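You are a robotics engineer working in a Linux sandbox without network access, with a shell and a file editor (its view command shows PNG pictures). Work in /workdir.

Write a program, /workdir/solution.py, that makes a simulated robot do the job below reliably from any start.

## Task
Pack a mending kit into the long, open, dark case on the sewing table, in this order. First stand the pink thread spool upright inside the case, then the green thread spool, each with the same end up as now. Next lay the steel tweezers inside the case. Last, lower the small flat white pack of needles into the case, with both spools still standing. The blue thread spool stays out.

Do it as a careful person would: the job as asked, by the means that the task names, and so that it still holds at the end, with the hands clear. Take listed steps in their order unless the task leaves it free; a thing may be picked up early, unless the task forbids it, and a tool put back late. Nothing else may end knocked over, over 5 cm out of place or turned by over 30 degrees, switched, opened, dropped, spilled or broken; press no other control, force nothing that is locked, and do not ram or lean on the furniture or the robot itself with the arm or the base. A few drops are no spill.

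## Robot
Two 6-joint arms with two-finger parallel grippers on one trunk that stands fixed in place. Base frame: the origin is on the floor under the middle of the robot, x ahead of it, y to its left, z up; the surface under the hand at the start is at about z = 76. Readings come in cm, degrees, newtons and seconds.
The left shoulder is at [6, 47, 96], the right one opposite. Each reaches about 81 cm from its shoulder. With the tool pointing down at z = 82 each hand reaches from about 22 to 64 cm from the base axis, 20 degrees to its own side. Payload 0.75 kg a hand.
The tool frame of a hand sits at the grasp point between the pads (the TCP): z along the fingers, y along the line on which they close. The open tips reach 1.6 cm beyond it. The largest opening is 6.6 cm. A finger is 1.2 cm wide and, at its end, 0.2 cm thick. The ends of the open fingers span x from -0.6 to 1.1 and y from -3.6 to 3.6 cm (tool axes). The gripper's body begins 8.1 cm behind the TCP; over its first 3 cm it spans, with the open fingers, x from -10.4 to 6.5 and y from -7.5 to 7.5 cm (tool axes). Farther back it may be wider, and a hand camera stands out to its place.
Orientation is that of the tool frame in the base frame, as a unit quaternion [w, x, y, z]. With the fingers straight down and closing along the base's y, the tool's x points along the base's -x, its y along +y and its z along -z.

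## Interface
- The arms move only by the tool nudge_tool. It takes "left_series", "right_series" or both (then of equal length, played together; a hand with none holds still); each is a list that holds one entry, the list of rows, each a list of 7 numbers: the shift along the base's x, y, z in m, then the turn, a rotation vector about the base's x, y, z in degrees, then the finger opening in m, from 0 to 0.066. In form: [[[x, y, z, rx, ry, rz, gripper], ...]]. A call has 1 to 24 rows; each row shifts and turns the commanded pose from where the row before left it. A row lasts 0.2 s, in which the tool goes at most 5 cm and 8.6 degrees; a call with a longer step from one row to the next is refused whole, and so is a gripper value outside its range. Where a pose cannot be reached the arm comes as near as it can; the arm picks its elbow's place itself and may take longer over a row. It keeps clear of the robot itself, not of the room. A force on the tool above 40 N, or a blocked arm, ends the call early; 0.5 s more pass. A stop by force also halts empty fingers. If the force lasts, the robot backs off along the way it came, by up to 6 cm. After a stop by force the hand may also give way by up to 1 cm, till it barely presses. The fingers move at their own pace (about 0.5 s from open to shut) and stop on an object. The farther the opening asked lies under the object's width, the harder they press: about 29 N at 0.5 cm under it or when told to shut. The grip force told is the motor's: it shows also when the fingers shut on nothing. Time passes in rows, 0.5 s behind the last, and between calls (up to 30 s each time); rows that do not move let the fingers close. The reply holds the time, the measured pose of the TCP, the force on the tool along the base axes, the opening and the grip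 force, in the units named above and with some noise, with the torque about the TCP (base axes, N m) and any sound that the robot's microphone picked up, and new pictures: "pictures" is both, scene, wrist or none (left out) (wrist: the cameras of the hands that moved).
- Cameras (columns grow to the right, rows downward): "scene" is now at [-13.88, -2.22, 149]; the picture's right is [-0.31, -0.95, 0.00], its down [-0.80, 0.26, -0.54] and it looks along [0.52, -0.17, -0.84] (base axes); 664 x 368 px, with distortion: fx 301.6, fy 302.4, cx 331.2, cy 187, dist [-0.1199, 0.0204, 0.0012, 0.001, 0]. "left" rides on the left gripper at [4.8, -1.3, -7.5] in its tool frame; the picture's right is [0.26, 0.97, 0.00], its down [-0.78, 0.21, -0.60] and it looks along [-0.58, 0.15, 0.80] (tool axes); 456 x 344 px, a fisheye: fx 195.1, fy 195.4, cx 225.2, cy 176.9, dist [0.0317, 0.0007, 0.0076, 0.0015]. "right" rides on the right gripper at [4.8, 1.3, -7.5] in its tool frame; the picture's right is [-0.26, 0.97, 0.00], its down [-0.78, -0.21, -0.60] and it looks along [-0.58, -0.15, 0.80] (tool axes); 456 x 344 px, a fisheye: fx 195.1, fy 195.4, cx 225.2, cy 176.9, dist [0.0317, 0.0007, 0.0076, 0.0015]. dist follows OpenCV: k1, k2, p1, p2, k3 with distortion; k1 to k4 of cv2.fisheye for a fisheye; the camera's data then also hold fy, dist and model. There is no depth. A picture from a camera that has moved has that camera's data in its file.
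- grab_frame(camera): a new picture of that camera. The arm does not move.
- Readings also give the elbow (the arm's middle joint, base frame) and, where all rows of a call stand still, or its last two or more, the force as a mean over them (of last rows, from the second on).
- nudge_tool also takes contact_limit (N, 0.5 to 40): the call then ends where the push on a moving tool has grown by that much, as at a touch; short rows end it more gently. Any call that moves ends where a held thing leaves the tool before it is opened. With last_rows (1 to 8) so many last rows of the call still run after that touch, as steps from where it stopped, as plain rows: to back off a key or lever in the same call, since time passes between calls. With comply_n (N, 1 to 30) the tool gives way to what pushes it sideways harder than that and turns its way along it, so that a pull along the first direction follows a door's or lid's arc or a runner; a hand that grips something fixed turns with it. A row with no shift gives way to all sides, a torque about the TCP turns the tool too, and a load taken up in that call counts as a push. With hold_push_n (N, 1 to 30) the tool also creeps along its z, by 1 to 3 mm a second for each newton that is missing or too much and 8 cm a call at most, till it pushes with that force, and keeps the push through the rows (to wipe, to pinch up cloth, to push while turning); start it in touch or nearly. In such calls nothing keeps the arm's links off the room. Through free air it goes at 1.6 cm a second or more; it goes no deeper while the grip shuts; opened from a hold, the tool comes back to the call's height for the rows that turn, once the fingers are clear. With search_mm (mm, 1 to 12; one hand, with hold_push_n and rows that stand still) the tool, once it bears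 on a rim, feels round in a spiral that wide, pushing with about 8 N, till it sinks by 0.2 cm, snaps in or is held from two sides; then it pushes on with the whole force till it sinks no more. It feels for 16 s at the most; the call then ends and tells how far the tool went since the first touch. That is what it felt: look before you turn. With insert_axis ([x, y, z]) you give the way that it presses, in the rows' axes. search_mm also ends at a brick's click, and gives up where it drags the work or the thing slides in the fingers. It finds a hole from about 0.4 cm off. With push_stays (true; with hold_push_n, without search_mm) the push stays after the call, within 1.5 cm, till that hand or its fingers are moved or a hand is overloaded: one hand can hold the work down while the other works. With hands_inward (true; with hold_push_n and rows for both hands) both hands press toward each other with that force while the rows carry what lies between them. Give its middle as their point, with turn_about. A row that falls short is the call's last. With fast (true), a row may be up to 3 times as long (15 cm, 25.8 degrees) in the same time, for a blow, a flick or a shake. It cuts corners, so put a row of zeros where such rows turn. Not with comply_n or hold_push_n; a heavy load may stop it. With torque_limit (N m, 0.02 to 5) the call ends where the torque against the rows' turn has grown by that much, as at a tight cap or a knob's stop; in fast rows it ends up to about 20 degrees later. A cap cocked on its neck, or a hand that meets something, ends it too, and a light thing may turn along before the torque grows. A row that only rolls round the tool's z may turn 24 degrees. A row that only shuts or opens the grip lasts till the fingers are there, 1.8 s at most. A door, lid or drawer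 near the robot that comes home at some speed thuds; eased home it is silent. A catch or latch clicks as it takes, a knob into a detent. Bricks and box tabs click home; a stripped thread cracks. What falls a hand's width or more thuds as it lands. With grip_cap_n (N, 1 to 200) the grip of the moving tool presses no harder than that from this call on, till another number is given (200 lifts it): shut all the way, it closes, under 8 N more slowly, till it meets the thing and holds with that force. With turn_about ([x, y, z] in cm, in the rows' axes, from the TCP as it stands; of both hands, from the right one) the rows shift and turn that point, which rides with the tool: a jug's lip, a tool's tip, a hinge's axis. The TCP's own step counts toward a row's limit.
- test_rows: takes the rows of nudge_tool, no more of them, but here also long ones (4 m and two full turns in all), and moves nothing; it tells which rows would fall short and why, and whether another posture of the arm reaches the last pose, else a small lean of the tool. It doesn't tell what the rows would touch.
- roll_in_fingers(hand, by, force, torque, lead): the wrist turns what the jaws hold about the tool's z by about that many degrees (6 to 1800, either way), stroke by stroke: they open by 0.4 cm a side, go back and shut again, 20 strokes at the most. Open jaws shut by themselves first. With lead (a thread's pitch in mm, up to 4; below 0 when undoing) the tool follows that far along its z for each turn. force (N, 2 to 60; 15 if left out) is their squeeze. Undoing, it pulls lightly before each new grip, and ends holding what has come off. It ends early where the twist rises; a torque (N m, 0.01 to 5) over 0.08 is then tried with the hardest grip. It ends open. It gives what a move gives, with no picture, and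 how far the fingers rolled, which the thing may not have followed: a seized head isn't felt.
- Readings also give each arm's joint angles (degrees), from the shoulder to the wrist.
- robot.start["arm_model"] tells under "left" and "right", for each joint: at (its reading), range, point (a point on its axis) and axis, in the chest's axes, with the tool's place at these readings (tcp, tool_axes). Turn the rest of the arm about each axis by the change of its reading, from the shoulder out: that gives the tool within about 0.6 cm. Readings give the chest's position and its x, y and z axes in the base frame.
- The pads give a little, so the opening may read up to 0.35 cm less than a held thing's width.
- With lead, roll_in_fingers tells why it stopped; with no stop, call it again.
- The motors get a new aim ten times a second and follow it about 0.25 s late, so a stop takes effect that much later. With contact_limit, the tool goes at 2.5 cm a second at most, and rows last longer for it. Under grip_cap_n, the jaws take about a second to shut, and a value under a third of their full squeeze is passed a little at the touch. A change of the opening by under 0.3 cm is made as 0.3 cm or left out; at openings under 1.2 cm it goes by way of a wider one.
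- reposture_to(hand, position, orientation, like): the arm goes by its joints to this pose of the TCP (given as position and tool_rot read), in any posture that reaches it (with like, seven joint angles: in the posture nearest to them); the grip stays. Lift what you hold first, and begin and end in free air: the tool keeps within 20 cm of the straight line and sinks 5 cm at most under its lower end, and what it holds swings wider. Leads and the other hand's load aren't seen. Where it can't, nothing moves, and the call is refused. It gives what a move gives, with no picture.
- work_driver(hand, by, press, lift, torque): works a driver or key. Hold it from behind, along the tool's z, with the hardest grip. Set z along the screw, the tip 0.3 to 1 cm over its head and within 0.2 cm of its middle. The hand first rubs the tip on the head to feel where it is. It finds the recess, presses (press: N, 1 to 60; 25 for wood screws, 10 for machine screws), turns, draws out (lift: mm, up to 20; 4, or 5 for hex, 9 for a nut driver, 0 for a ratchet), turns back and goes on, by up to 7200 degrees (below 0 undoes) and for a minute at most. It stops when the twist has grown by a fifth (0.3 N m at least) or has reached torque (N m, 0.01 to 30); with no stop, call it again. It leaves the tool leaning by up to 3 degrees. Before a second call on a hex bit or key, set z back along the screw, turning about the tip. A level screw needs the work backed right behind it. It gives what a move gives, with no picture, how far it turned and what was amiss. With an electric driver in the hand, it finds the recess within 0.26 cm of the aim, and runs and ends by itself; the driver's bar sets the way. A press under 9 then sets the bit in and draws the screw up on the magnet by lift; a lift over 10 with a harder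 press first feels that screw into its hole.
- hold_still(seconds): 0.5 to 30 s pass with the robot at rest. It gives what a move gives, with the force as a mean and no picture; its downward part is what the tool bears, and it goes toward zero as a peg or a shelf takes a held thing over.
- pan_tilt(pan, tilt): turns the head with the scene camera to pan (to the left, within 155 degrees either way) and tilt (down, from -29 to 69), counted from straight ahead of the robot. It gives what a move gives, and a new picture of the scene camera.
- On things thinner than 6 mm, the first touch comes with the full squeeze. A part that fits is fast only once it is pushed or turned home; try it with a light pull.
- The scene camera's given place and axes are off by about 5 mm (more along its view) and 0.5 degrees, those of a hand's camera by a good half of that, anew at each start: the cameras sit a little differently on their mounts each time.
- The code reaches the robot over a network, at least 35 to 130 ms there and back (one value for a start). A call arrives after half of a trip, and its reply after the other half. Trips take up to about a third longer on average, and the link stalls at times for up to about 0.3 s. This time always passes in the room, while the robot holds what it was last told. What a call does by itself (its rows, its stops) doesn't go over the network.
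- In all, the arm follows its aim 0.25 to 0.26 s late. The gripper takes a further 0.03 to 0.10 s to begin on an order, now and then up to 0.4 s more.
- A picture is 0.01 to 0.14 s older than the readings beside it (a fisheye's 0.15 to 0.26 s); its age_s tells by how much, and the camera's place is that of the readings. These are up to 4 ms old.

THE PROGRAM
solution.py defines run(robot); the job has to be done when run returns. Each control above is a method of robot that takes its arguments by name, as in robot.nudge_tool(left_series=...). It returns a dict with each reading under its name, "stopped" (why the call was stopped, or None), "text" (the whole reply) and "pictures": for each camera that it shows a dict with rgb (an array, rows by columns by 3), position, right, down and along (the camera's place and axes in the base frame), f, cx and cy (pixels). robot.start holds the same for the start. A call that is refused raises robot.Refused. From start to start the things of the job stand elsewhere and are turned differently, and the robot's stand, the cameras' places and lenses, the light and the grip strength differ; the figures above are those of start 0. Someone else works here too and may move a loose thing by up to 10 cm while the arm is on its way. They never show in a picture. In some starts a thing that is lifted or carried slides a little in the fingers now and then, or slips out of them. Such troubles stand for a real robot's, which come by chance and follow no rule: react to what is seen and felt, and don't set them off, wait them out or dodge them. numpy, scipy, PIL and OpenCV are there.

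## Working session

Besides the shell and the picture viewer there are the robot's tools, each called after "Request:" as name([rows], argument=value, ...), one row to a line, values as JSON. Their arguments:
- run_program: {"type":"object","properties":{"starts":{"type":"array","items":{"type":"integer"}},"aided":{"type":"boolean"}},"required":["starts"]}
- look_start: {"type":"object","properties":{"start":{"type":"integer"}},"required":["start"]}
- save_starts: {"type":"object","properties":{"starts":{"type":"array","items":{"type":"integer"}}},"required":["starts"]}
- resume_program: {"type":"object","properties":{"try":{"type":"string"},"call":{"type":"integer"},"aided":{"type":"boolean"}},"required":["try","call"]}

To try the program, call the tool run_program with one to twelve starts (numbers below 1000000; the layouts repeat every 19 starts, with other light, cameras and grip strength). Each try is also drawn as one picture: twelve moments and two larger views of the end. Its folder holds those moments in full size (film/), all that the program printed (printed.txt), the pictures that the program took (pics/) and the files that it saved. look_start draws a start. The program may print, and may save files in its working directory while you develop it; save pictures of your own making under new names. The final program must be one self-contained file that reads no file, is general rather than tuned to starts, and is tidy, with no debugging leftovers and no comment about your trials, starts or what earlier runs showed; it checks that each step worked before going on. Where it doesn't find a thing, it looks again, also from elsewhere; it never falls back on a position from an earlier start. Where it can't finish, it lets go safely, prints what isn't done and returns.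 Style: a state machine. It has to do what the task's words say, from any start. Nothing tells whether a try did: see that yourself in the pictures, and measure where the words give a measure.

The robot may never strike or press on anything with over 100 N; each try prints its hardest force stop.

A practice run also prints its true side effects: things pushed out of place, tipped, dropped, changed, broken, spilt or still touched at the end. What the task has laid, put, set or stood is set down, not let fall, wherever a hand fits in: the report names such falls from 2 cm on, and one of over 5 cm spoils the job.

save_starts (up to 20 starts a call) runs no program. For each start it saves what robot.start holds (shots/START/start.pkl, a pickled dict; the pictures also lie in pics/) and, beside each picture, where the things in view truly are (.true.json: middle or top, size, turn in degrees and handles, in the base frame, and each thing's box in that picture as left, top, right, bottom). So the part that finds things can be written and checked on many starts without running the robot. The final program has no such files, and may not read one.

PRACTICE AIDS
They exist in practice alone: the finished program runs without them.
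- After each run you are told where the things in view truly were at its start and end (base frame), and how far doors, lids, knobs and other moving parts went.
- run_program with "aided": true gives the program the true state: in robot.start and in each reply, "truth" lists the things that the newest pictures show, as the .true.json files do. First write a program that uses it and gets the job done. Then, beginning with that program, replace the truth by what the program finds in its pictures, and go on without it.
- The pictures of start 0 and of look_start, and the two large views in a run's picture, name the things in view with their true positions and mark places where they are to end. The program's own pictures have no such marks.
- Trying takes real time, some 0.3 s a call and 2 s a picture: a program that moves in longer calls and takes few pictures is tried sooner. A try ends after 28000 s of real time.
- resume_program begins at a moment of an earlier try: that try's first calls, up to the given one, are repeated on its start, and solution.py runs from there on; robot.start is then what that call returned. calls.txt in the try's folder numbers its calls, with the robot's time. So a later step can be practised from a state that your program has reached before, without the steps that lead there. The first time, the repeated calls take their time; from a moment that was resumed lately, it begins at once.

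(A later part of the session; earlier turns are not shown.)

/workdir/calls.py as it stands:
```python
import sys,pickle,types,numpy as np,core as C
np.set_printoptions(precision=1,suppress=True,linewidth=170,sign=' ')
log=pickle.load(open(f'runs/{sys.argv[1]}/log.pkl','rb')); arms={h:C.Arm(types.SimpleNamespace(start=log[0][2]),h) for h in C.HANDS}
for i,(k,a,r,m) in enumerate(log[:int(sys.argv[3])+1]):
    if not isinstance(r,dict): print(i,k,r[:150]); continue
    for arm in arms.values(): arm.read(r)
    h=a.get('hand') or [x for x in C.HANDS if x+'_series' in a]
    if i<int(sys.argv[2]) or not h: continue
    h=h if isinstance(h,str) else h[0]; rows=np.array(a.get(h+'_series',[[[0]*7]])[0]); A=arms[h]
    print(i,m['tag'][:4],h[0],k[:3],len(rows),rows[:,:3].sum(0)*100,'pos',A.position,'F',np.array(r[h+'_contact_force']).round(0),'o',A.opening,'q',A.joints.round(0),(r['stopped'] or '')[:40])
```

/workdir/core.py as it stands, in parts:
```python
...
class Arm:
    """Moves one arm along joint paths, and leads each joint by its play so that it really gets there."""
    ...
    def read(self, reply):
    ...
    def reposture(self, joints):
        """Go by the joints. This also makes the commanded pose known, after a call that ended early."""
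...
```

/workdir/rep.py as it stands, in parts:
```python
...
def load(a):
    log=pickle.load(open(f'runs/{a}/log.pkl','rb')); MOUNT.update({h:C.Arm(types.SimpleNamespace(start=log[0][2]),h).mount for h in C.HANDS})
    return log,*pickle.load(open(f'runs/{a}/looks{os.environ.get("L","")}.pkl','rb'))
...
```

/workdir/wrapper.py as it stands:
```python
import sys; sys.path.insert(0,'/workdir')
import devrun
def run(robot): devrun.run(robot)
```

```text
truly, at the start (base frame, cm): thread spool middle [31.6, -1.7, 78.1], turned 88.0 degrees; eyelet case top [48.6, -9.0, 76.4], turned 90.0 degrees; thread spool middle [40.4, -31.0, 78.1], turned 162.0 degrees; tweezers middle [25.5, 13.3, 76.4], turned 108.0 degrees; black case of eyelet boxes middle [48.6, -9.0, 80.3], turned 90.0 degrees; sealed pack of machine needles middle [26.0, -29.0, 76.4], turned -145.0 degrees; handwheel middle [43.0, 17.3, 93.5], turned to 0.0 degrees (shut 0.0, open 360.0); lamp key middle [45.6, 24.8, 102.5], slid to -0.0 (shut 0.0, open 0.3); tack key middle [45.6, 28.7, 102.5], slid to -0.0 (shut 0.0, open 0.3); thread spool middle [48.9, -33.0, 78.1], turned -90.0 degrees; reverse lever middle [35.1, 29.7, 89.2], turned to -0.0 degrees (shut 0.0, open 22.0); seam key middle [45.6, 32.5, 102.5], slid to -0.0 (shut 0.0, open 0.3); switch box plug middle [68.7, -26.0, 84.0], turned -90.0 degrees; stitch length dial middle [35.9, 38.8, 89.2], turned to 90.0 degrees (shut 0.0, open 180.0); main switch middle [59.5, 12.0, 82.6], turned to 180.0 degrees (shut 0.0, open 180.0); table drawer middle [38.6, -16.0, 66.3], slid to 0.0 (shut 0.0, open 25.0)
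truly, at the end (base frame, cm): thread spool middle [50.8, -10.7, 78.5], turned -92.0 degrees; thread spool middle [46.4, -10.4, 78.5], turned 131.0 degrees; tweezers middle [48.7, -2.1, 76.8], turned 89.0 degrees; black case of eyelet boxes middle [48.6, -9.0, 80.3], turned 90.0 degrees; sealed pack of machine needles middle [48.3, -18.5, 76.8], turned 91.0 degrees; pre-tension nut middle [36.3, 57.5, 98.0], turned to 135.0 degrees (shut 0.0, open 270.0); foot pressure screw middle [44.8, 61.3, 101.9], turned to 135.0 degrees (shut 0.0, open 270.0); winder latch middle [43.3, 38.8, 100.3], turned to 0.0 degrees (shut 0.0, open 48.0); winder spindle middle [45.0, 42.5, 99.6], turned to 0.0 degrees (shut 0.0, open 360.0); tension nut middle [37.0, 57.6, 87.7], turned to 135.0 degrees (shut 0.0, open 270.0); stitch length dial middle [35.9, 38.8, 89.2], turned to 90.0 degrees (shut 0.0, open 180.0); seam key middle [45.6, 32.5, 102.5], slid to -0.0 (shut 0.0, open 0.3); tack key middle [45.6, 28.7, 102.5], slid to -0.0 (shut 0.0, open 0.3); reverse lever middle [35.1, 29.7, 89.2], turned to -0.0 degrees (shut 0.0, open 22.0); lamp key middle [45.6, 24.8, 102.5], slid to -0.0 (shut 0.0, open 0.3); presser foot middle [43.9, 61.2, 78.4], slid to -0.0 (shut 0.0, open 1.3)
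truly, parts that move: handwheel turns from 0 (shut) to 360 (open) degrees: 0 at the start, 0 to 0 on the way, 0 at the end; lamp key slides from 0 (shut) to 3 (open) mm: -0 at the start, -0 to -0 on the way, -0 at the end; tack key slides from 0 (shut) to 3 (open) mm: -0 at the start, -0 to -0 on the way, -0 at the end; reverse lever turns from 0 (shut) to 22 (open) degrees: -0 at the start, -0 to -0 on the way, -0 at the end; seam key slides from 0 (shut) to 3 (open) mm: -0 at the start, -0 to -0 on the way, -0 at the end; stitch length dial turns from 0 (shut) to 180 (open) degrees: 90 at the start, 90 to 90 on the way, 90 at the end; main switch turns from 0 (shut) to 180 (open) degrees: 180 at the start, 180 to 180 on the way, 180 at the end; table drawer slides from 0 (shut) to 250 (open) mm: 0 at the start, 0 to 0 on the way, 0 at the end
The kit is packed.

start 211: the program ran to its end; ended at 82 s after 32 calls; force stops 0; side effects: thread spool is still touched; picture: runs/033_start211/film.png
truly, at the start (base frame, cm): thread spool middle [53.7, 74.7, 78.1], turned 48.0 degrees; eyelet case top [73.3, 60.5, 76.4], turned -32.0 degrees; thread spool middle [68.4, 33.7, 78.1], turned -97.0 degrees; tweezers middle [44.5, 56.9, 76.4], turned -29.0 degrees; black case of eyelet boxes middle [73.3, 60.5, 80.3], turned -32.0 degrees; sealed pack of machine needles middle [59.6, 47.9, 76.4], turned -105.0 degrees; pre-tension nut middle [16.8, 98.1, 98.0], turned to 135.0 degrees (shut 0.0, open 270.0); winder latch middle [35.0, 89.9, 100.3], turned to 0.0 degrees (shut 0.0, open 48.0); winder spindle middle [33.6, 93.7, 99.6], turned to 0.0 degrees (shut 0.0, open 360.0); stitch length dial middle [29.8, 84.6, 89.2], turned to 90.0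 degrees (shut 0.0, open 180.0); take-up lever middle [16.8, 102.1, 96.9], turned to 0.0 degrees (shut 0.0, open 45.0); seam key middle [41.1, 87.0, 102.5], slid to -0.0 (shut 0.0, open 0.3); reverse lever middle [35.6, 77.7, 89.2], turned to -0.0 degrees (shut 0.0, open 22.0); tension nut middle [17.3, 98.7, 87.7], turned to 135.0 degrees (shut 0.0, open 270.0); foot pressure screw middle [20.2, 106.8, 101.9], turned to 135.0 degrees (shut 0.0, open 270.0); tack key middle [43.8, 84.3, 102.5], slid to -0.0 (shut 0.0, open 0.3)
truly, at the end (base frame, cm): thread spool middle [41.7, 61.6, 98.4], turned 35.0 degrees; thread spool middle [68.4, 33.7, 78.1], turned -97.0 degrees; tweezers middle [44.5, 56.9, 76.4], turned -29.0 degrees; black case of eyelet boxes middle [73.3, 60.5, 80.3], turned -32.0 degrees; sealed pack of machine needles middle [59.6, 47.9, 76.4], turned -105.0 degrees; handwheel middle [50.0, 74.4, 93.5], turned to 0.0 degrees (shut 0.0, open 360.0); reverse lever middle [35.6, 77.7, 89.2], turned to -0.0 degrees (shut 0.0, open 22.0); lamp key middle [46.5, 81.6, 102.5], slid to -0.0 (shut 0.0, open 0.3); tack key middle [43.8, 84.3, 102.5], slid to -0.0 (shut 0.0, open 0.3); seam key middle [41.1, 87.0, 102.5], slid to -0.0 (shut 0.0, open 0.3); stitch length dial middle [29.8, 84.6, 89.2], turned to 90.0 degrees (shut 0.0, open 180.0); winder latch middle [35.0, 89.9, 100.3], turned to 0.0 degrees (shut 0.0, open 48.0); winder spindle middle [33.6, 93.7, 99.6], turned to 0.0 degrees (shut 0.0, open 360.0); main switch middle [65.4, 82.4, 82.6], turned to 180.0 degrees (shut 0.0, open 180.0)
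truly, parts that move: pre-tension nut turns from 0 (shut) to 270 (open) degrees: 135 at the start, 135 to 135 on the way, 135 at the end; winder latch turns from 0 (shut) to 48 (open) degrees: 0 at the start, 0 to 0 on the way, 0 at the end; winder spindle turns from 0 (shut) to 360 (open) degrees: 0 at the start, 0 to 0 on the way, 0 at the end; stitch length dial turns from 0 (shut) to 180 (open) degrees: 90 at the start, 90 to 90 on the way, 90 at the end; take-up lever turns from 0 (shut) to 45 (open) degrees: 0 at the start, 0 to 0 on the way, 0 at the end; seam key slides from 0 (shut) to 3 (open) mm: -0 at the start, -0 to -0 on the way, -0 at the end; reverse lever turns from 0 (shut) to 22 (open) degrees: -0 at the start, -0 to -0 on the way, -0 at the end; tension nut turns from 0 (shut) to 270 (open) degrees: 135 at the start, 135 to 135 on the way, 135 at the end
Setback: it found no way there; nothing moved
Setback: it found no way there; nothing moved
Setback: it found no way there; nothing moved
Setback: it found no way there; nothing moved
Setback: it found no way there; nothing moved
Setback: it found no way there; nothing moved
Setback: it found no way there; nothing moved
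Setback: it found no way there; nothing moved
Setback: it found no way there; nothing moved
Not packed, or not seen to be: pink spool, green spool, tweezers, needle pack
Could not get clear: it found no way there; nothing moved
```

```bash
cd /workdir; cat runs/033_start211/calls.txt; ls runs/033_start211 runs/033_start211/pics
```

```text
1 0.8 s reposture_to
2 5.1 s nudge_tool
3 5.9 s reposture_to
4 8.5 s nudge_tool
5 10.0 s pan_tilt
6 11.9 s pan_tilt
7 21.2 s nudge_tool
8 22.1 s nudge_tool
9 38.3 s nudge_tool
10 40.5 s nudge_tool
11 43.0 s reposture_to
12 43.8 s nudge_tool
13 46.4 s nudge_tool
14 47.2 s nudge_tool
15 49.3 s nudge_tool
16 51.1 s nudge_tool
17 53.1 s nudge_tool
18 55.2 s nudge_tool
19 57.0 s nudge_tool
20 58.6 s nudge_tool
21 59.5 s nudge_tool
22 80.1 s nudge_tool
runs/033_start211:
calls.txt
film
film.png
pics
printed.txt
solution.py

runs/033_start211/pics:
000_left.json
000_left.png
000_right.json
000_right.png
000_scene.json
000_scene.png
006_scene.json
006_scene.png
007_scene.json
007_scene.png
010_left.json
010_left.png
010_scene.json
010_scene.png
015_left.json
015_left.png
015_scene.json
015_scene.png
017_left.json
017_left.png
017_scene.json
017_scene.png
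027_left.json
027_left.png
027_scene.json
027_scene.png
```

View /workdir/runs/033_start211/film.png

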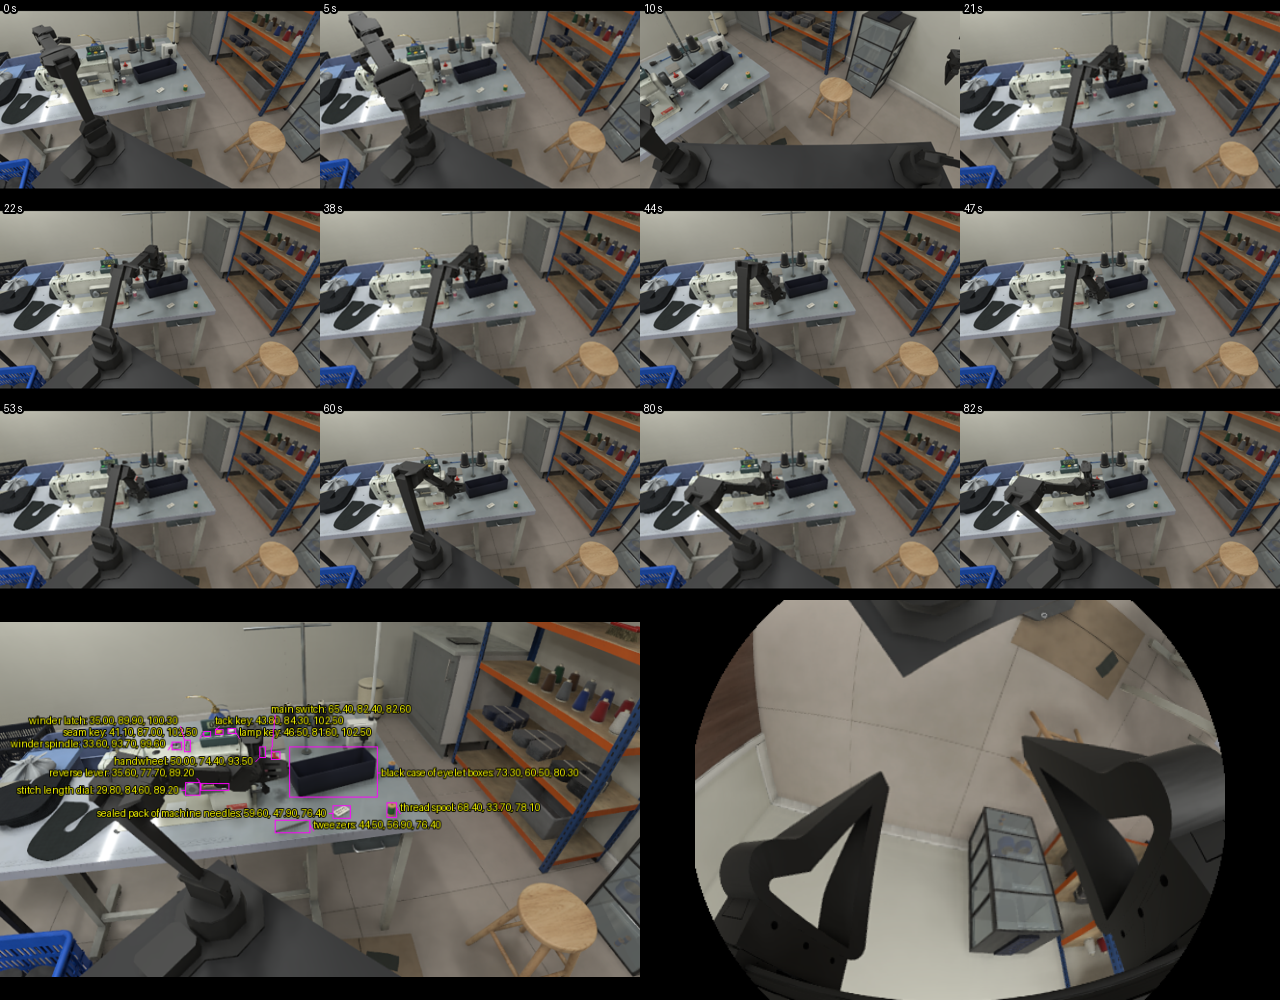

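```bash
cd /workdir && cp wrapper.py solution.py; cat rewrap.py
```

```text
import sys,pickle,glob,numpy as np; sys.path.insert(0,'/workdir')
import devrun
class Again:
    "resumed at call 1: hand the program the true start, and the resumed reply for its first call"
    def __init__(s,robot,n):
        s.r=robot; s.Refused=robot.Refused; s.first=robot.start; s.start=pickle.load(open(f'/workdir/shots/{n}/start.pkl','rb'))
    def __getattr__(s,k):
        if s.first is not None:
            r,s.first=s.first,None
            return lambda **a:r
        return getattr(s.r,k)
def run(robot): devrun.run(Again(robot,int(open('/workdir/again.txt').read())))
```

Request:
run_program(starts=[211,204], aided=true)

```text
start 211: the program ran to its end; ended at 88 s after 32 calls; force stops 0; side effects: thread spool is still touched; picture: runs/034_start211/film.png
truly, at the start (base frame, cm): thread spool middle [53.7, 74.7, 78.1], turned 48.0 degrees; eyelet case top [73.3, 60.5, 76.4], turned -32.0 degrees; thread spool middle [68.4, 33.7, 78.1], turned -97.0 degrees; tweezers middle [44.5, 56.9, 76.4], turned -29.0 degrees; black case of eyelet boxes middle [73.3, 60.5, 80.3], turned -32.0 degrees; sealed pack of machine needles middle [59.6, 47.9, 76.4], turned -105.0 degrees; pre-tension nut middle [16.8, 98.1, 98.0], turned to 135.0 degrees (shut 0.0, open 270.0); winder latch middle [35.0, 89.9, 100.3], turned to 0.0 degrees (shut 0.0, open 48.0); winder spindle middle [33.6, 93.7, 99.6], turned to 0.0 degrees (shut 0.0, open 360.0); stitch length dial middle [29.8, 84.6, 89.2], turned to 90.0 degrees (shut 0.0, open 180.0); take-up lever middle [16.8, 102.1, 96.9], turned to 0.0 degrees (shut 0.0, open 45.0); seam key middle [41.1, 87.0, 102.5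], slid to -0.0 (shut 0.0, open 0.3); reverse lever middle [35.6, 77.7, 89.2], turned to -0.0 degrees (shut 0.0, open 22.0); tension nut middle [17.3, 98.7, 87.7], turned to 135.0 degrees (shut 0.0, open 270.0); foot pressure screw middle [20.2, 106.8, 101.9], turned to 135.0 degrees (shut 0.0, open 270.0); tack key middle [43.8, 84.3, 102.5], slid to -0.0 (shut 0.0, open 0.3)
truly, at the end (base frame, cm): thread spool middle [48.4, 61.6, 101.5], turned 29.0 degrees; eyelet case top [73.3, 60.5, 76.4], turned -32.0 degrees; thread spool middle [68.4, 33.7, 78.1], turned -97.0 degrees; tweezers middle [44.5, 56.9, 76.4], turned -29.0 degrees; black case of eyelet boxes middle [73.3, 60.5, 80.3], turned -32.0 degrees; sealed pack of machine needles middle [59.6, 47.9, 76.4], turned -105.0 degrees; handwheel middle [50.0, 74.4, 93.5], turned to 0.0 degrees (shut 0.0, open 360.0); lamp key middle [46.5, 81.6, 102.5], slid to -0.0 (shut 0.0, open 0.3); tack key middle [43.8, 84.3, 102.5], slid to -0.0 (shut 0.0, open 0.3); reverse lever middle [35.6, 77.7, 89.2], turned to -0.0 degrees (shut 0.0, open 22.0); seam key middle [41.1, 87.0, 102.5], slid to -0.0 (shut 0.0, open 0.3); winder latch middle [35.0, 89.9, 100.3], turned to 0.0 degrees (shut 0.0, open 48.0); stitch length dial middle [29.8, 84.6, 89.2], turned to 90.0 degrees (shut 0.0, open 180.0); main switch middle [65.4, 82.4, 82.6], turned to 180.0 degrees (shut 0.0, open 180.0); thread cone middle [79.2, 85.6, 92.9], turned -45.0 degrees; thread cone middle [88.4, 76.4, 92.9], turned -45.0 degrees
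truly, parts that move: pre-tension nut turns from 0 (shut) to 270 (open) degrees: 135 at the start, 135 to 135 on the way, 135 at the end; winder latch turns from 0 (shut) to 48 (open) degrees: 0 at the start, 0 to 0 on the way, 0 at the end; winder spindle turns from 0 (shut) to 360 (open) degrees: 0 at the start, 0 to 0 on the way, 0 at the end; stitch length dial turns from 0 (shut) to 180 (open) degrees: 90 at the start, 90 to 90 on the way, 90 at the end; take-up lever turns from 0 (shut) to 45 (open) degrees: 0 at the start, 0 to 0 on the way, 0 at the end; seam key slides from 0 (shut) to 3 (open) mm: -0 at the start, -0 to -0 on the way, -0 at the end; reverse lever turns from 0 (shut) to 22 (open) degrees: -0 at the start, -0 to -0 on the way, -0 at the end; tension nut turns from 0 (shut) to 270 (open) degrees: 135 at the start, 135 to 135 on the way, 135 at the end
Setback: it found no way there; nothing moved
Setback: it found no way there; nothing moved
Setback: it found no way there; nothing moved
Setback: it found no way there; nothing moved
Setback: it found no way there; nothing moved
Setback: it found no way there; nothing moved
Setback: it found no way there; nothing moved
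Setback: it found no way there; nothing moved
Setback: it found no way there; nothing moved
Not packed, or not seen to be: pink spool, green spool, tweezers, needle pack
Could not get clear: it found no way there; nothing moved

start 204: the program ran to its end; ended at 361 s after 153 calls; force stops 0; side effects: none; picture: runs/034_start204/film.png
truly, at the start (base frame, cm): thread spool middle [41.4, 9.1, 78.1], turned 61.0 degrees; thread spool middle [38.9, -15.4, 78.1], turned -8.0 degrees; tweezers middle [34.6, 12.6, 76.4], turned -99.0 degrees; black case of eyelet boxes middle [55.5, -10.1, 80.3], turned -79.0 degrees; sealed pack of machine needles middle [31.4, -6.3, 76.4], turned -160.0 degrees; handwheel middle [48.0, 17.3, 93.5], turned to 0.0 degrees (shut 0.0, open 360.0); lamp key middle [50.6, 24.8, 102.5], slid to -0.0 (shut 0.0, open 0.3); tack key middle [50.6, 28.7, 102.5], slid to -0.0 (shut 0.0, open 0.3); reverse lever middle [40.1, 29.7, 89.2], turned to -0.0 degrees (shut 0.0, open 22.0); seam key middle [50.6, 32.5, 102.5], slid to -0.0 (shut 0.0, open 0.3); winder latch middle [48.3, 38.8, 100.3], turned to 0.0 degrees (shut 0.0, open 48.0); stitch length dial middle [40.9, 38.8, 89.2], turned to 90.0 degrees (shut 0.0, open 180.0); winder spindle middle [50.0, 42.5, 99.6], turned to 0.0 degrees (shut 0.0, open 360.0); main switch middle [64.5, 12.0, 82.6], turned to 180.0 degrees (shut 0.0, open 180.0); thread cone middle [76.5, 4.5, 92.9], turned -90.0 degrees
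truly, at the end (base frame, cm): thread spool middle [58.7, -14.1, 78.5], turned 29.0 degrees; thread spool middle [54.9, -14.1, 78.5], turned -43.0 degrees; tweezers middle [54.7, -6.2, 76.8], turned -95.0 degrees; black case of eyelet boxes middle [55.5, -10.1, 80.3], turned -79.0 degrees; sealed pack of machine needles middle [58.4, -20.5, 76.8], turned -83.0 degrees; pre-tension nut middle [41.3, 57.5, 98.0], turned to 135.0 degrees (shut 0.0, open 270.0); foot pressure screw middle [49.8, 61.3, 101.9], turned to 135.0 degrees (shut 0.0, open 270.0); winder latch middle [48.3, 38.8, 100.3], turned to 0.0 degrees (shut 0.0, open 48.0); winder spindle middle [50.0, 42.5, 99.6], turned to 0.0 degrees (shut 0.0, open 360.0); stitch length dial middle [40.9, 38.8, 89.2], turned to 90.0 degrees (shut 0.0, open 180.0); tension nut middle [42.0, 57.6, 87.7], turned to 135.0 degrees (shut 0.0, open 270.0); seam key middle [50.6, 32.5, 102.5], slid to -0.0 (shut 0.0, open 0.3); tack key middle [50.6, 28.7, 102.5], slid to -0.0 (shut 0.0, open 0.3); reverse lever middle [40.1, 29.7, 89.2], turned to -0.0 degrees (shut 0.0, open 22.0); lamp key middle [50.6, 24.8, 102.5], slid to -0.0 (shut 0.0, open 0.3)
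truly, parts that move: handwheel turns from 0 (shut) to 360 (open) degrees: 0 at the start, 0 to 0 on the way, 0 at the end; lamp key slides from 0 (shut) to 3 (open) mm: -0 at the start, -0 to -0 on the way, -0 at the end; tack key slides from 0 (shut) to 3 (open) mm: -0 at the start, -0 to -0 on the way, -0 at the end; reverse lever turns from 0 (shut) to 22 (open) degrees: -0 at the start, -0 to -0 on the way, -0 at the end; seam key slides from 0 (shut) to 3 (open) mm: -0 at the start, -0 to -0 on the way, -0 at the end; winder latch turns from 0 (shut) to 48 (open) degrees: 0 at the start, 0 to 0 on the way, 0 at the end; stitch length dial turns from 0 (shut) to 180 (open) degrees: 90 at the start, 90 to 90 on the way, 90 at the end; winder spindle turns from 0 (shut) to 360 (open) degrees: 0 at the start, 0 to 0 on the way, 0 at the end
Setback: the case must have been moved
Setback: the case must have been moved
Setback: the case must have been moved
Setback: the case must have been moved
The kit is packed.
```

```bash
cd /workdir && python rep.py 034_start211 0 40 | cut -c1-220; python calls.py 034_start211 7 32 | cut -c1-200; python - <<'E'
import pickle,numpy as np
np.set_printoptions(precision=1,suppress=True,linewidth=170)
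log=pickle.load(open('runs/034_start211/log.pkl','rb'))
for i,(k,a,r,m) in enumerate(log):
    if k=='reposture_to': print(i,np.array(a['position']),np.array(a['like']),'REFUSED' if isinstance(r,str) else r['left_joint angles'])
print(log[0][2]['arm_model']['left'])
E
```

```text
  5 #0 surv s
  6 #1 surv s |cas n1.00 (0.5 1.3 0) |gre n0.96 (0.2 0.9) |blu n0.72 |pin n0.99 (-0.1 1.2) |pac n0.99 (0.3 1.1 1) |twe n0.97 X
  0 #2 surv r
  0 #3 surv l
  8 #4 cali l |twe 56% 0.60 (0.3 -0.2 -0)
  8 plan pink left pick [53.5 75.  76.  44.9 60.   0.  15.7  0.8 -0.5 -0.9] place [  51.    61.5   76.   120.    60.     0.     0.     0.     0.     0. ] 21s
 12 #5 appr l |pin 100% 0.99 (-0.2 0.3)
 14 #6 desc l |pin 100% 1.00 (-0.2 0.2) case MOVED [  0.6   0.8  17.6]
 19 opening 2.51
 21 SETBACK in carry it found no way there; nothing moved
 22 #7 insp l |cas 40% 0.57 (0.4 -0.1 -0) |pin 100% 0.43 HELD[  3.6   2.3  60.3] d[-0.7  0.3 -0.2] t7/9
 22 replan pink left pick [53.5 74.9 76.  51.  60.   0.  19.4  0.8 -0.4 -0.7] place [ 48.3  64.3  76.  120.   60.3 -10.3   0.    0.    0.    0. ] 16s
 24 SETBACK in carry it found no way there; nothing moved
 25 SETBACK in survey it found no way there; nothing moved
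 26 SETBACK in survey it found no way there; nothing moved
 27 SETBACK in survey it found no way there; nothing moved
 28 SETBACK in survey it found no way there; nothing moved
 29 SETBACK in survey it found no way there; nothing moved
 30 SETBACK in survey it found no way there; nothing moved
 31 SETBACK in survey it found no way there; nothing moved
7 cali l nud 18 [ 44.8  -4.  -21. ] pos [ 55.9  59.6  94.5] F [-25.  -5.  -4.] o 6.6 q [ 13.  40. -38.   2.  95.   5.] 
8 cali l nud 1 [ 0.  0.  0.] pos [ 56.   59.6  94.5] F [-19.  -4.  -2.] o 6.6 q [ 13.  40. -38.   2.  94.   5.] 
9 appr l nud 3 [ 0.  0.  0.] pos [ 56.2  59.6  94.4] F [-13.  -3.  -1.] o 4.71 q [ 13.  40. -38.   2.  94.   5.] 
10 appr l nud 9 [ 2.2 -8.4  8.1] pos [  58.8   51.5  101.1] F [ 20.   5.   2.] o 4.71 q [ 12.  12.   4. -31.  39.  28.] 
11 appr l rep 1 [ 0  0  0] pos [ 50.3  67.1  88.4] F [ 3.  2.  4.] o 4.71 q [ 10.  21.  33. -65. -41.  53.] 
12 appr l nud 1 [ 0.  0.  0.] pos [ 50.2  67.1  88.3] F [ 2.  2.  7.] o 4.71 q [ 10.  21.  33. -65. -41.  53.] 
13 desc l nud 6 [ 2.6  3.1 -4.9] pos [ 52.4  69.9  83. ] F [-11.  -5.   6.] o 4.71 q [ 14.  32.  27. -56. -40.  46.] 
14 desc l nud 1 [ 0.  0.  0.] pos [ 52.5  69.9  83. ] F [-12.  -5.   7.] o 4.71 q [ 14.  32.  26. -56. -40.  46.] 
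15 gras l nud 3 [ 1.4  0.8 -0.6] pos [ 53.8  70.8  82.3] F [-14.  -0.   7.] o 4.71 q [ 13.  37.  19. -69. -44.  57.] 
16 gras l nud 5 [ 1.2  2.3 -2. ] pos [ 55.   73.   80.4] F [-13.  -5.   7.] o 4.71 q [ 15.  42.  14. -67. -43.  57.] 
17 gras l nud 3 [ 0.  0.  0.] pos [ 55.1  73.1  80.4] F [-5. -3.  5.] o 2.54 q [ 15.  42.  13. -67. -43.  57.] 
18 gras l nud 7 [-0.8 -2.3  4.4] pos [ 54.2  70.9  82.9] F [ 15.   5. -12.] o 2.51 q [ 12.  37.  18. -71. -44.  59.] 
19 gras l nud 6 [-2.9 -4.1  5.5] pos [ 51.6  66.9  88.7] F [ 15.   4. -10.] o 2.51 q [  7.  24.  26. -79. -46.  65.] 
20 carr l nud 4 [-1.8 -3.4  9.1] pos [ 49.9  63.4  98.3] F [16.  2. -5.] o 2.51 q [  7.   4.  35. -79. -35.  65.] 
21 reposture_to it found no way there; nothing moved
22 insp l nud 1 [ 0.  0.  0.] pos [ 49.9  63.4  98.2] F [15.  0. -5.] o 2.51 q [  7.   4.  35. -79. -34.  65.] 
23 carr l nud 3 [-2.3 -2.4  4.9] pos [  47.9   61.   103.5] F [15.  0. -2.] o 2.51 q [  7.  -9.  40. -80. -27.  66.] 
24 reposture_to it found no way there; nothing moved
25 reposture_to it found no way there; nothing moved
26 reposture_to it found no way there; nothing moved
27 reposture_to it found no way there; nothing moved
28 reposture_to it found no way there; nothing moved
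29 reposture_to it found no way there; nothing moved
30 reposture_to it found no way there; nothing moved
31 reposture_to it found no way there; nothing moved
32 reposture_to it found no way there; nothing moved
1 [ 17.3  81.1 107.2] [-71.5   0.6   0.   86.9  -0.1  93.5 -71.4] [-71.5, 0.7, 0.0, 87.0, -0.1, 93.4, -71.5]
3 [ 39.6 -47.  103.7] [-0.  -3.9  0.  98.9  0.1 85.5  0.2] [-71.4, -30.1, 0.0, 98.7, -0.3, 111.8, -0.2]
11 [50.2 67.1 88.5] [-10.2  21.    0.  123.3  65.2 -41.1 -53.6] [-10.3, 21.2, 0.0, 123.0, 65.4, -40.8, -53.6]
21 [ 44.5  60.3 106.1] [  1.6  25.9   0.   73.1 -52.3 114.9 127. ] REFUSED
24 [ 44.3  64.4 100.2] [ -4.3  23.7   0.   83.5 -47.2  98.3 127.2] REFUSED
25 [ 10.9  64.  116.2] [-70.6 -31.    0.   98.7  -3.1 111.6   2.5] REFUSED
26 [ 10.9  64.  116.2] [-70.6 -31.    0.   98.7  -3.1 111.6   2.5] REFUSED
27 [ 10.9  64.  116.2] [-70.6 -31.    0.   98.7  -3.1 111.6   2.5] REFUSED
28 [ 10.9  64.  116.2] [-70.6 -31.    0.   98.7  -3.1 111.6   2.5] REFUSED
29 [ 10.9  64.  116.2] [-70.6 -31.    0.   98.7  -3.1 111.6   2.5] REFUSED
30 [ 10.9  64.  116.2] [-70.6 -31.    0.   98.7  -3.1 111.6   2.5] REFUSED
31 [ 10.9  64.  116.2] [-70.6 -31.    0.   98.7  -3.1 111.6   2.5] REFUSED
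32 [ 49.3  45.8 102.9] [ -3.9  -4.4   0.  107.4  16.4  46.6  30.7] REFUSED
{'at': [-71.51, 0.63, 0.0, 86.95, -0.13, 93.4, -71.5], 'range': [[-175.0, 175.0], [-104.0, 70.0], [0.0, 0.0], [2.0, 178.0], [-175.0, 175.0], [-105.0, 126.0], [-175.0, 175.0]], 'point': [[6.0, 47.0, -4.81], [6.0, 47.0, 0.0], [6.0, 47.0, 0.0], [7.99, 52.96, 29.93], [14.33, 71.91, 30.78], [17.5, 81.39, 31.2], [17.42, 81.22, 20.73]], 'axis': [[0.0, 0.0, -1.0], [-0.9484, 0.3171, 0.0], [0.0, 0.0, 0.0], [-0.9484, 0.3171, 0.0], [-0.3168, -0.9476, -0.0423], [-0.9484, 0.317, 0.0023], [0.0076, 0.0154, 0.9999]], 'slides': [False, False, False, False, False, False, False], 'tcp': [17.35, 81.08, 11.23], 'tool_axes': [[-1.0, -0.0012, 0.0068], [-0.0013, 0.9999, -0.0154], [-0.0068, -0.0154, -0.9999]]}
```

```bash
cd /workdir && python rep.py 034_start204 0 200 | cut -c1-200
```

```text
  5 #0 surv s
  6 #1 surv s |cas n1.00 (1.2 0.5 -0) |gre n0.99 (0.8 0.4) |blu n0.93 |pin n1.00 (0.8 0.5) |pac n1.00 (0.9 0.4 1) |twe n0.82 X
  0 #2 surv r
  0 #3 surv l
  6 plan pink right pick [ 41.7   9.   76.  225.  -25.    0.    0.    0.    0.    0. ] place [ 59.6 -14.5  76.4 192.5 -25.    0.    0.    0.    0.    0. ] 23s
 10 #4 appr r |pin 100% 1.00 (0.3 0.2) |twe 50% 0.52 (0.2 0.2 0)
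 12 #5 desc r |pin 100% 1.00 (0.2 0.2) |twe 44% 0.54 (0.1 0.4 0)
 18 opening 2.23
 20 #6 carr r |pin 100% 1.00 HELD[ -0.6   2.9 -24.4] d[ 0.2  0.2  0.1] t1/1
 24 #7 lowe r |pin 100% 1.00 HELD[ -0.6   2.9 -24.4] d[ 0.2  0.2  0. ] t0/0
 24 place [ 58.8 -13.9  76.4 192.7 -24.4   0.2   0.    0.    0.    0. ]
 32 #8 insp r |pin 100% 1.00 (0.3 0.3)
 32 plan green right pick [ 39.4 -15.2  76.   75.  -30.    0.    0.    0.    0.    0. ] place [ 56.9  -2.6  76.4 196.  -30.    0.    0.    0.    0.    0. ] 6s
 35 #9 appr r |gre 100% 1.00 (0.2 0.1)
 37 WATCH case [ 55.8 -10.  100.9] -> [ 55.8 -10.  100.9]
 37 #10 desc r |gre 100% 1.00 (0.2 0.1) |blu 100% 0.44/0.45 X
 37 SETBACK in descend the case must have been moved
 41 #11 surv s |cas 100% 1.00 (0.5 0.2 -0) |gre 100% 0.98 (0.1 0.1) |blu 100% 0.93 |pin 96% 0.95 (0.3 0.2) |pac 100% 1.00 (0.1 0.2 1) |twe 100% 0.73/0.75 (0.1 0.4 -0)
 43 #12 sear r |cas 38% 0.60 (0.4 0.2 -0) |gre 100% 1.00 (0.3 0.1)
 43 plan green right pick [ 39.2 -15.3  76.   75.  -30.    0.    0.    0.    0.    0. ] place [ 56.9  -2.4  76.4 195.  -30.    0.    0.    0.    0.    0. ] 6s
 46 WATCH case [ 55.9  -9.9 100.9] -> [  64.2    2.2  191.7]
 46 #13 appr r |gre 100% 1.00 (0.2 0.1) |blu 100% 0.94 (0.1 0.3)
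 46 SETBACK in approach the case must have been moved
 50 WATCH case [  64.2    2.2  191.2] -> [ 55.9  -9.9 280.8]
 50 #14 surv s |cas 100% 1.00 (0.4 0.3 -0) |gre 100% 0.97 (0.1 0.2) |blu 100% 0.92 |pin 27% 0.36 (-4.0 7.7) |pac 100% 1.00 (0.0 0.2 1) |twe 100% 0.74/0.74 (0.1 0.4 0)
 52 #15 sear r |cas 42% 0.65 (0.2 0.1 -0) pink MOVED [ 3.7 -7.7 -9.4]
 54 #16 sear r |gre 100% 1.00 (0.1 0.2)
 54 plan green right pick [ 39.  -15.2  76.   75.  -30.    0.    0.    0.    0.    0. ] place [ 56.7  -2.4  76.4 195.1 -30.    0.    0.    0.    0.    0. ] 7s
 57 #17 appr r |gre 100% 1.00 (0.1 0.2)
 59 WATCH case [ 55.8  -9.9 280.7] -> [ 55.8  -9.9 280.7]
 59 #18 desc r |gre 100% 1.00 (0.1 0.2) |blu 100% 0.45/0.46 X
 59 SETBACK in descend the case must have been moved
 63 #19 surv s |cas 100% 1.00 (0.4 0.2 -0) |gre 100% 0.98 (0.0 0.1) |blu 100% 0.93 |pin 96% 0.94 (0.2 0.2) |pac 100% 1.00 (0.0 0.1 1) |twe 100% 0.71/0.72 (0.1 0.4 0)
 65 #20 sear r |cas 42% 0.66 (0.3 0.2 -0)
 67 #21 sear r |gre 100% 1.00 (0.1 0.2)
 67 plan green right pick [ 39.  -15.2  76.   75.  -30.    0.    0.    0.    0.    0. ] place [ 56.7  -2.3  76.4 194.8 -30.    0.    0.    0.    0.    0. ] 4s
 70 WATCH case [ 55.8  -9.9 280.9] -> [  64.2    2.3  371.9]
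 70 #22 appr r |gre 100% 1.00 (0.1 0.2) |blu 100% 0.94 (0.1 0.3)
 70 SETBACK in approach the case must have been moved
 74 WATCH case [  64.1    2.3  371.6] -> [ 55.9  -9.9 280.7]
 74 #23 surv s |cas 100% 1.00 (0.4 0.3 -0) |gre 100% 0.98 (0.0 0.2) |blu 100% 0.92 |pin 88% 0.94 (0.1 0.3) |pac 100% 1.00 (-0.0 0.2 1) |twe 100% 0.69/0.69 (0.0 0.4 1)
 76 #24 sear r |cas 33% 0.57 (0.2 0.2 -0) |gre 100% 1.00 (0.1 0.1)
 76 plan green right pick [ 39.  -15.3  76.   45.    5.    0.    0.    0.    0.    0. ] place [ 55.2 -13.7  76.4  11.4   5.    0.    0.    0.    0.    0. ] 7s
 79 #25 appr r |gre 100% 0.96 (0.0 0.1)
 81 #26 desc r |gre 100% 1.00 (0.0 0.1)
 86 opening 2.18
 88 #27 carr r |gre 100% 0.98 HELD[ 0.5  3.2  2.3] d[ 0.1  0.2  0.1] t8/6
 91 #28 lowe r |gre 100% 0.98 HELD[ 0.5  3.1  2.4] d[ 0.2  0.2 -0. ] t2/0
 91 place [ 55.  -13.9  76.4  11.2   2.4   1.1   0.    0.    0.    0. ]
 99 #29 insp r |gre 100% 0.88 (-0.0 0.2) |pin 100% 1.00 (0.1 0.2)
 99 plan tweezers right pick [ 34.6  13.   76.   81.7  35.    0.    0.    0.    0.    0. ] place [55.4 -5.8 76.4 87.2 35.  -9.6 -0.4  0.   0.   0. ] 9s
102 #30 appr r |twe 75% 0.78 (0.0 0.3 -0)
104 #31 desc r |twe 94% 1.00 (0.1 0.3 -0)
109 opening 0.79
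111 #32 carr r
115 #33 lowe r
115 place [55.5 -5.8 76.4 86.6 35.2 -9.3 -0.1  0.   0.   0. ]
123 #34 insp r |twe 81% 0.69/0.77 (0.3 0.5 -1) TILT90
125 #35 sear r |gre 70% 0.78 (0.1 0.0) |pin 95% 0.95 (0.2 0.0)
125 plan pack right pick [ 31.4  -6.2  76.  110.6 -15.    0.    0.    0.    0.    0. ] place [ 58.  -20.6  76.4 187.1 -15.    4.5   6.9   0.    0.    0. ] 1s
128 #36 appr r |pac 100% 1.00 (0.1 0.1 1)
130 #37 desc r |pac 100% 1.00 (0.1 0.1 0)
135 opening 2.9
137 #38 carr r |pac 100% 1.00 HELD[  0.3   2.3 -18.9] d[ 0.2  0.   0.1] t10/13 |twe 81% 0.49 (0.2 0.6 -1) TILT90
141 #39 lowe r |pac 100% 1.00 HELD[  0.3   2.4 -20. ] d[ 0.2 -0.  -0. ] t10/11
141 place [ 58.5 -20.4  76.4 187.3 -20.    5.7   6.9   0.    0.    0. ]
149 #40 insp r |pin 81% 0.96 (0.3 0.0) |pac 100% 1.00 (0.2 0.1 0) |twe 38% 0.33 (0.2 0.7 -1) TILT90
152 #41 sear r |gre 100% 1.00 (0.2 0.1)
```

```bash
cd /workdir
cat tw.py; ls tw*.py; cat tw7.py; python - <<'E'
import pickle,glob,numpy as np
np.set_printoptions(precision=0,suppress=True,linewidth=170)
for d in sorted(glob.glob('runs/0[123]*_start*')):
    try: log=pickle.load(open(d+'/log.pkl','rb'))
    except Exception: continue
    prev=None
    for i,l in enumerate(log):
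        if len(l)!=4 or not isinstance(l[3],dict): continue
        k,a,r,m=l
        if k=='reposture_to' and prev is not None and '034' not in d:
            q0=np.array(prev[a['hand']+'_joint angles']); q1=np.array(a['like'])
            if np.abs(q0-q1).max()>10 or isinstance(r,str): print(d[5:],i,m.get('tag'),m.get('held'),q0,q1,'REFUSED' if isinstance(r,str) else '')
        if isinstance(r,dict): prev=r
E
```

```text
# World.watch on logged pictures, unmoved and with simulated shifts
import sys,numpy as np,core as C,rep,hm
rng=np.random.default_rng(2); res={0:[],1:[],2:[]}
for a in sys.argv[1:]:
    for j,L,pics,arms in hm.heads(a):
        for kind in range(3):
            W,arm=rep.world(L); true=W.pose('case'); ang=true[2]+[0,rng.choice([0,180])+rng.normal()*4,rng.uniform(0,360)][kind]; d=rng.uniform(5,10)*(kind>0)
            W.mean[C.SLOTS['case']][:2]+=d*np.array([np.cos(np.radians(ang)),np.sin(np.radians(ang))]); e=W.pose('case')
            ok=W.watch(pics['scene'],arms.values()); res[kind].append((ok,not np.allclose(e,W.pose('case')),np.linalg.norm((W.pose('case')-true)[:2])))
            if ok!=(kind==0): print(a,j,L['tag'],kind,'d %.1f'%d,'ALARM' if kind==0 else 'unnoticed')
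for k,r in res.items():
    r=np.array(r,float); print(k,len(r),'alarms',int((1-r[:,0]).sum()),'adopted',int(r[:,1].sum()),np.percentile(r[r[:,1]>0,2],[50,90,100]).round(2) if r[:,1].any() else '')
tw.py
tw2.py
tw3.py
tw4.py
tw5.py
tw6.py
tw7.py
# statistics of World.watch internals
import sys,pickle,numpy as np,core as C,rep,hm
rng=np.random.default_rng(5); rows=[]
def stats(self,picture,arms):
    view,state,expected=C.View(picture),self.mean.copy(),self.pose('case')
    view.cover(np.linalg.inv(self.cameras(view,state[None])[0]),[h for a in arms for h in C.arm_hulls(a.hand,a.joints,a.opening)])
    draws=expected+self.rng.normal(size=(400,3))*[.4,.4,2]
    near,ns=self.search(view,'case',state,[draws],True)
    far,score=self.search(view,'case',state,[draws,*self.candidates(view,'case',state,expected,14)])
    c,show,_=self.match(view,'case',state[None],np.array([near,far]),self.screens('case'))
    v=np.nansum(2*np.clip(c,0,1)-1,1); n=(~np.isnan(c)).sum(1); bad=(c<0.25).sum(1)
    return [*v,*n,*bad,ns,score,self.surprise(view,'case',state,far[None])[0],np.linalg.norm((far-true)[:2])]
for a in sys.argv[1:]:
    for j,L,pics,arms in hm.heads(a):
        for kind in (0,0,0,1,2):
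            W,arm=rep.world(L); W.rng=np.random.default_rng(rng.integers(1e9)); true=W.pose('case'); ang=true[2]+[0,rng.choice([0,180])+rng.normal()*4,rng.uniform(0,360)][kind]; d=rng.uniform(5,10)*(kind>0)
            W.mean[C.SLOTS['case']][:2]+=d*np.array([np.cos(np.radians(ang)),np.sin(np.radians(ang))])
            rows.append((a,j,L['tag'],kind,d,stats(W,pics['scene'],arms.values())))
pickle.dump(rows,open('/tmp/tw7_%s.pkl'%sys.argv[1],'wb'))
012_start2 55 approach None [ -4.  21.   0.  94. -51.  62. -38.] [ -2.  23.   0. 110.  72. -42. -61.] 
012_start2 66 approach None [ -6.  22.   0. 109.  80. -40. -68.] [ -7.  41.   0.  54. -29.  93. -18.] 
```

```bash
cd /workdir && tail -4 runs/034_start211/calls.txt && cat > solution.py <<'E'
import sys; sys.path.insert(0,'/workdir')
import numpy as np, core as C
from scipy.spatial.transform import Rotation
np.set_printoptions(precision=1,suppress=True,linewidth=170,sign=' ')
def run(robot):
    a=C.Arm.__new__(C.Arm); a.robot,a.hand=robot,'left'; a.signs=np.array([-1,1,1,-1,1,-1]); a.grip=0
    a.position,a.travelled=np.array(robot.start['left_position'],float),0.; a.read(robot.start)
    a.aim,a.side,a.offset=None,np.zeros(6),np.zeros(6)
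    print('now',a.joints,a.position)
    def t(label,q):
        try: a.reposture(np.array(q,float)); print(label,'OK',a.joints,a.position,a.opening)
        except Exception as e: print(label,'FAIL',repr(e)[:200])
    q=a.joints.copy()
    t('same',q)
    for d in (5,-5):
        t('bend%+d'%d,a.joints+[0,0,0,0,d,0])
    t('hop',np.r_[a.joints[:4],15,a.joints[5]])
    t('hop2',np.r_[a.joints[:4],40,a.joints[5]])
    t('roll',np.r_[a.joints[:3],-40,40,a.joints[5]])
    t('back',q)
    t('far',[3.9,-4.4,17.4,-16.4,46.6,-30.7])
    t('back',q)
    t('far2',[3.9,-4.4,17.4,-16.4,46.6,66])
    t('back',q)
    t('far3',[3.9,-4.4,17.4,-60,46.6,66])
    t('back',q)
E
```

```text
19 65.9 s nudge_tool
20 67.4 s nudge_tool
21 68.5 s nudge_tool
22 86.7 s nudge_tool
```

Request:
resume_program(try="034_start211", call=22, aided=true)

```text
start 211: the program ran to its end; ended at 100 s after 13 calls; force stops 0; side effects: thread spool is still touched; picture: runs/035_start211/film.png
truly, at the start (base frame, cm): thread spool middle [53.7, 74.7, 78.1], turned 48.0 degrees; eyelet case top [73.3, 60.5, 76.4], turned -32.0 degrees; thread spool middle [68.4, 33.7, 78.1], turned -97.0 degrees; tweezers middle [44.5, 56.9, 76.4], turned -29.0 degrees; black case of eyelet boxes middle [73.3, 60.5, 80.3], turned -32.0 degrees; sealed pack of machine needles middle [59.6, 47.9, 76.4], turned -105.0 degrees; pre-tension nut middle [16.8, 98.1, 98.0], turned to 135.0 degrees (shut 0.0, open 270.0); winder latch middle [35.0, 89.9, 100.3], turned to 0.0 degrees (shut 0.0, open 48.0); winder spindle middle [33.6, 93.7, 99.6], turned to 0.0 degrees (shut 0.0, open 360.0); stitch length dial middle [29.8, 84.6, 89.2], turned to 90.0 degrees (shut 0.0, open 180.0);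 take-up lever middle [16.8, 102.1, 96.9], turned to 0.0 degrees (shut 0.0, open 45.0); seam key middle [41.1, 87.0, 102.5], slid to -0.0 (shut 0.0, open 0.3); reverse lever middle [35.6, 77.7, 89.2], turned to -0.0 degrees (shut 0.0, open 22.0); tension nut middle [17.3, 98.7, 87.7], turned to 135.0 degrees (shut 0.0, open 270.0); foot pressure screw middle [20.2, 106.8, 101.9], turned to 135.0 degrees (shut 0.0, open 270.0); tack key middle [43.8, 84.3, 102.5], slid to -0.0 (shut 0.0, open 0.3)
truly, at the end (base frame, cm): thread spool middle [51.5, 37.1, 108.2], turned -44.0 degrees; eyelet case top [73.3, 60.5, 76.4], turned -32.0 degrees; thread spool middle [68.4, 33.7, 78.1], turned -97.0 degrees; tweezers middle [44.5, 56.9, 76.4], turned -29.0 degrees; black case of eyelet boxes middle [73.3, 60.5, 80.3], turned -32.0 degrees; sealed pack of machine needles middle [59.6, 47.9, 76.4], turned -105.0 degrees; handwheel middle [50.0, 74.4, 93.5], turned to 0.0 degrees (shut 0.0, open 360.0); lamp key middle [46.5, 81.6, 102.5], slid to -0.0 (shut 0.0, open 0.3)
truly, parts that move: pre-tension nut turns from 0 (shut) to 270 (open) degrees: 135 at the start, 135 to 135 on the way, 135 at the end; winder latch turns from 0 (shut) to 48 (open) degrees: 0 at the start, 0 to 0 on the way, 0 at the end; winder spindle turns from 0 (shut) to 360 (open) degrees: 0 at the start, 0 to 0 on the way, 0 at the end; stitch length dial turns from 0 (shut) to 180 (open) degrees: 90 at the start, 90 to 90 on the way, 90 at the end; take-up lever turns from 0 (shut) to 45 (open) degrees: 0 at the start, 0 to 0 on the way, 0 at the end; seam key slides from 0 (shut) to 3 (open) mm: -0 at the start, -0 to -0 on the way, -0 at the end; reverse lever turns from 0 (shut) to 22 (open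) degrees: -0 at the start, -0 to -0 on the way, -0 at the end; tension nut turns from 0 (shut) to 270 (open) degrees: 135 at the start, 135 to 135 on the way, 135 at the end
now [  6.8  -8.9  39.7 -78.7 -27.1  65. ] [  47.9   60.9  103.6]
same OK [  6.8  -8.8  39.8 -79.1 -27.1  65.3] [  47.8   61.   103.5] 2.51
bend+5 OK [  6.7  -8.8  39.9 -78.1 -22.9  64.2] [  48.4   59.6  102.9] 2.51
bend-5 OK [  6.7  -8.8  39.9 -79.  -26.7  65.2] [  47.8   60.8  103.3] 2.51
hop OK [  6.8  -8.8  39.9 -78.7  14.3  65.4] [  49.4   47.3  100.2] 2.51
hop2 OK [  6.7  -8.8  39.9 -78.5  39.6  65.1] [  46.1   39.1  100.9] 2.51
roll OK [  6.8  -8.8  40.  -40.6  40.3  65.1] [ 41.6  42.8  94.7] 2.51
back FAIL Refused('it found no way there; nothing moved')
far OK [  4.   -4.5  18.1 -16.   46.6 -30.8] [  49.    46.   102.5] 2.51
back FAIL Refused('it found no way there; nothing moved')
far2 OK [  3.7  -3.3  16.5 -16.1  47.2  65.8] [  49.6   45.8  102.7] 2.51
back FAIL Refused('it found no way there; nothing moved')
far3 OK [  3.9  -4.6  17.7 -59.7  46.2  66. ] [  51.4   37.6  109.3] 2.51
back FAIL Refused('it found no way there; nothing moved')
```

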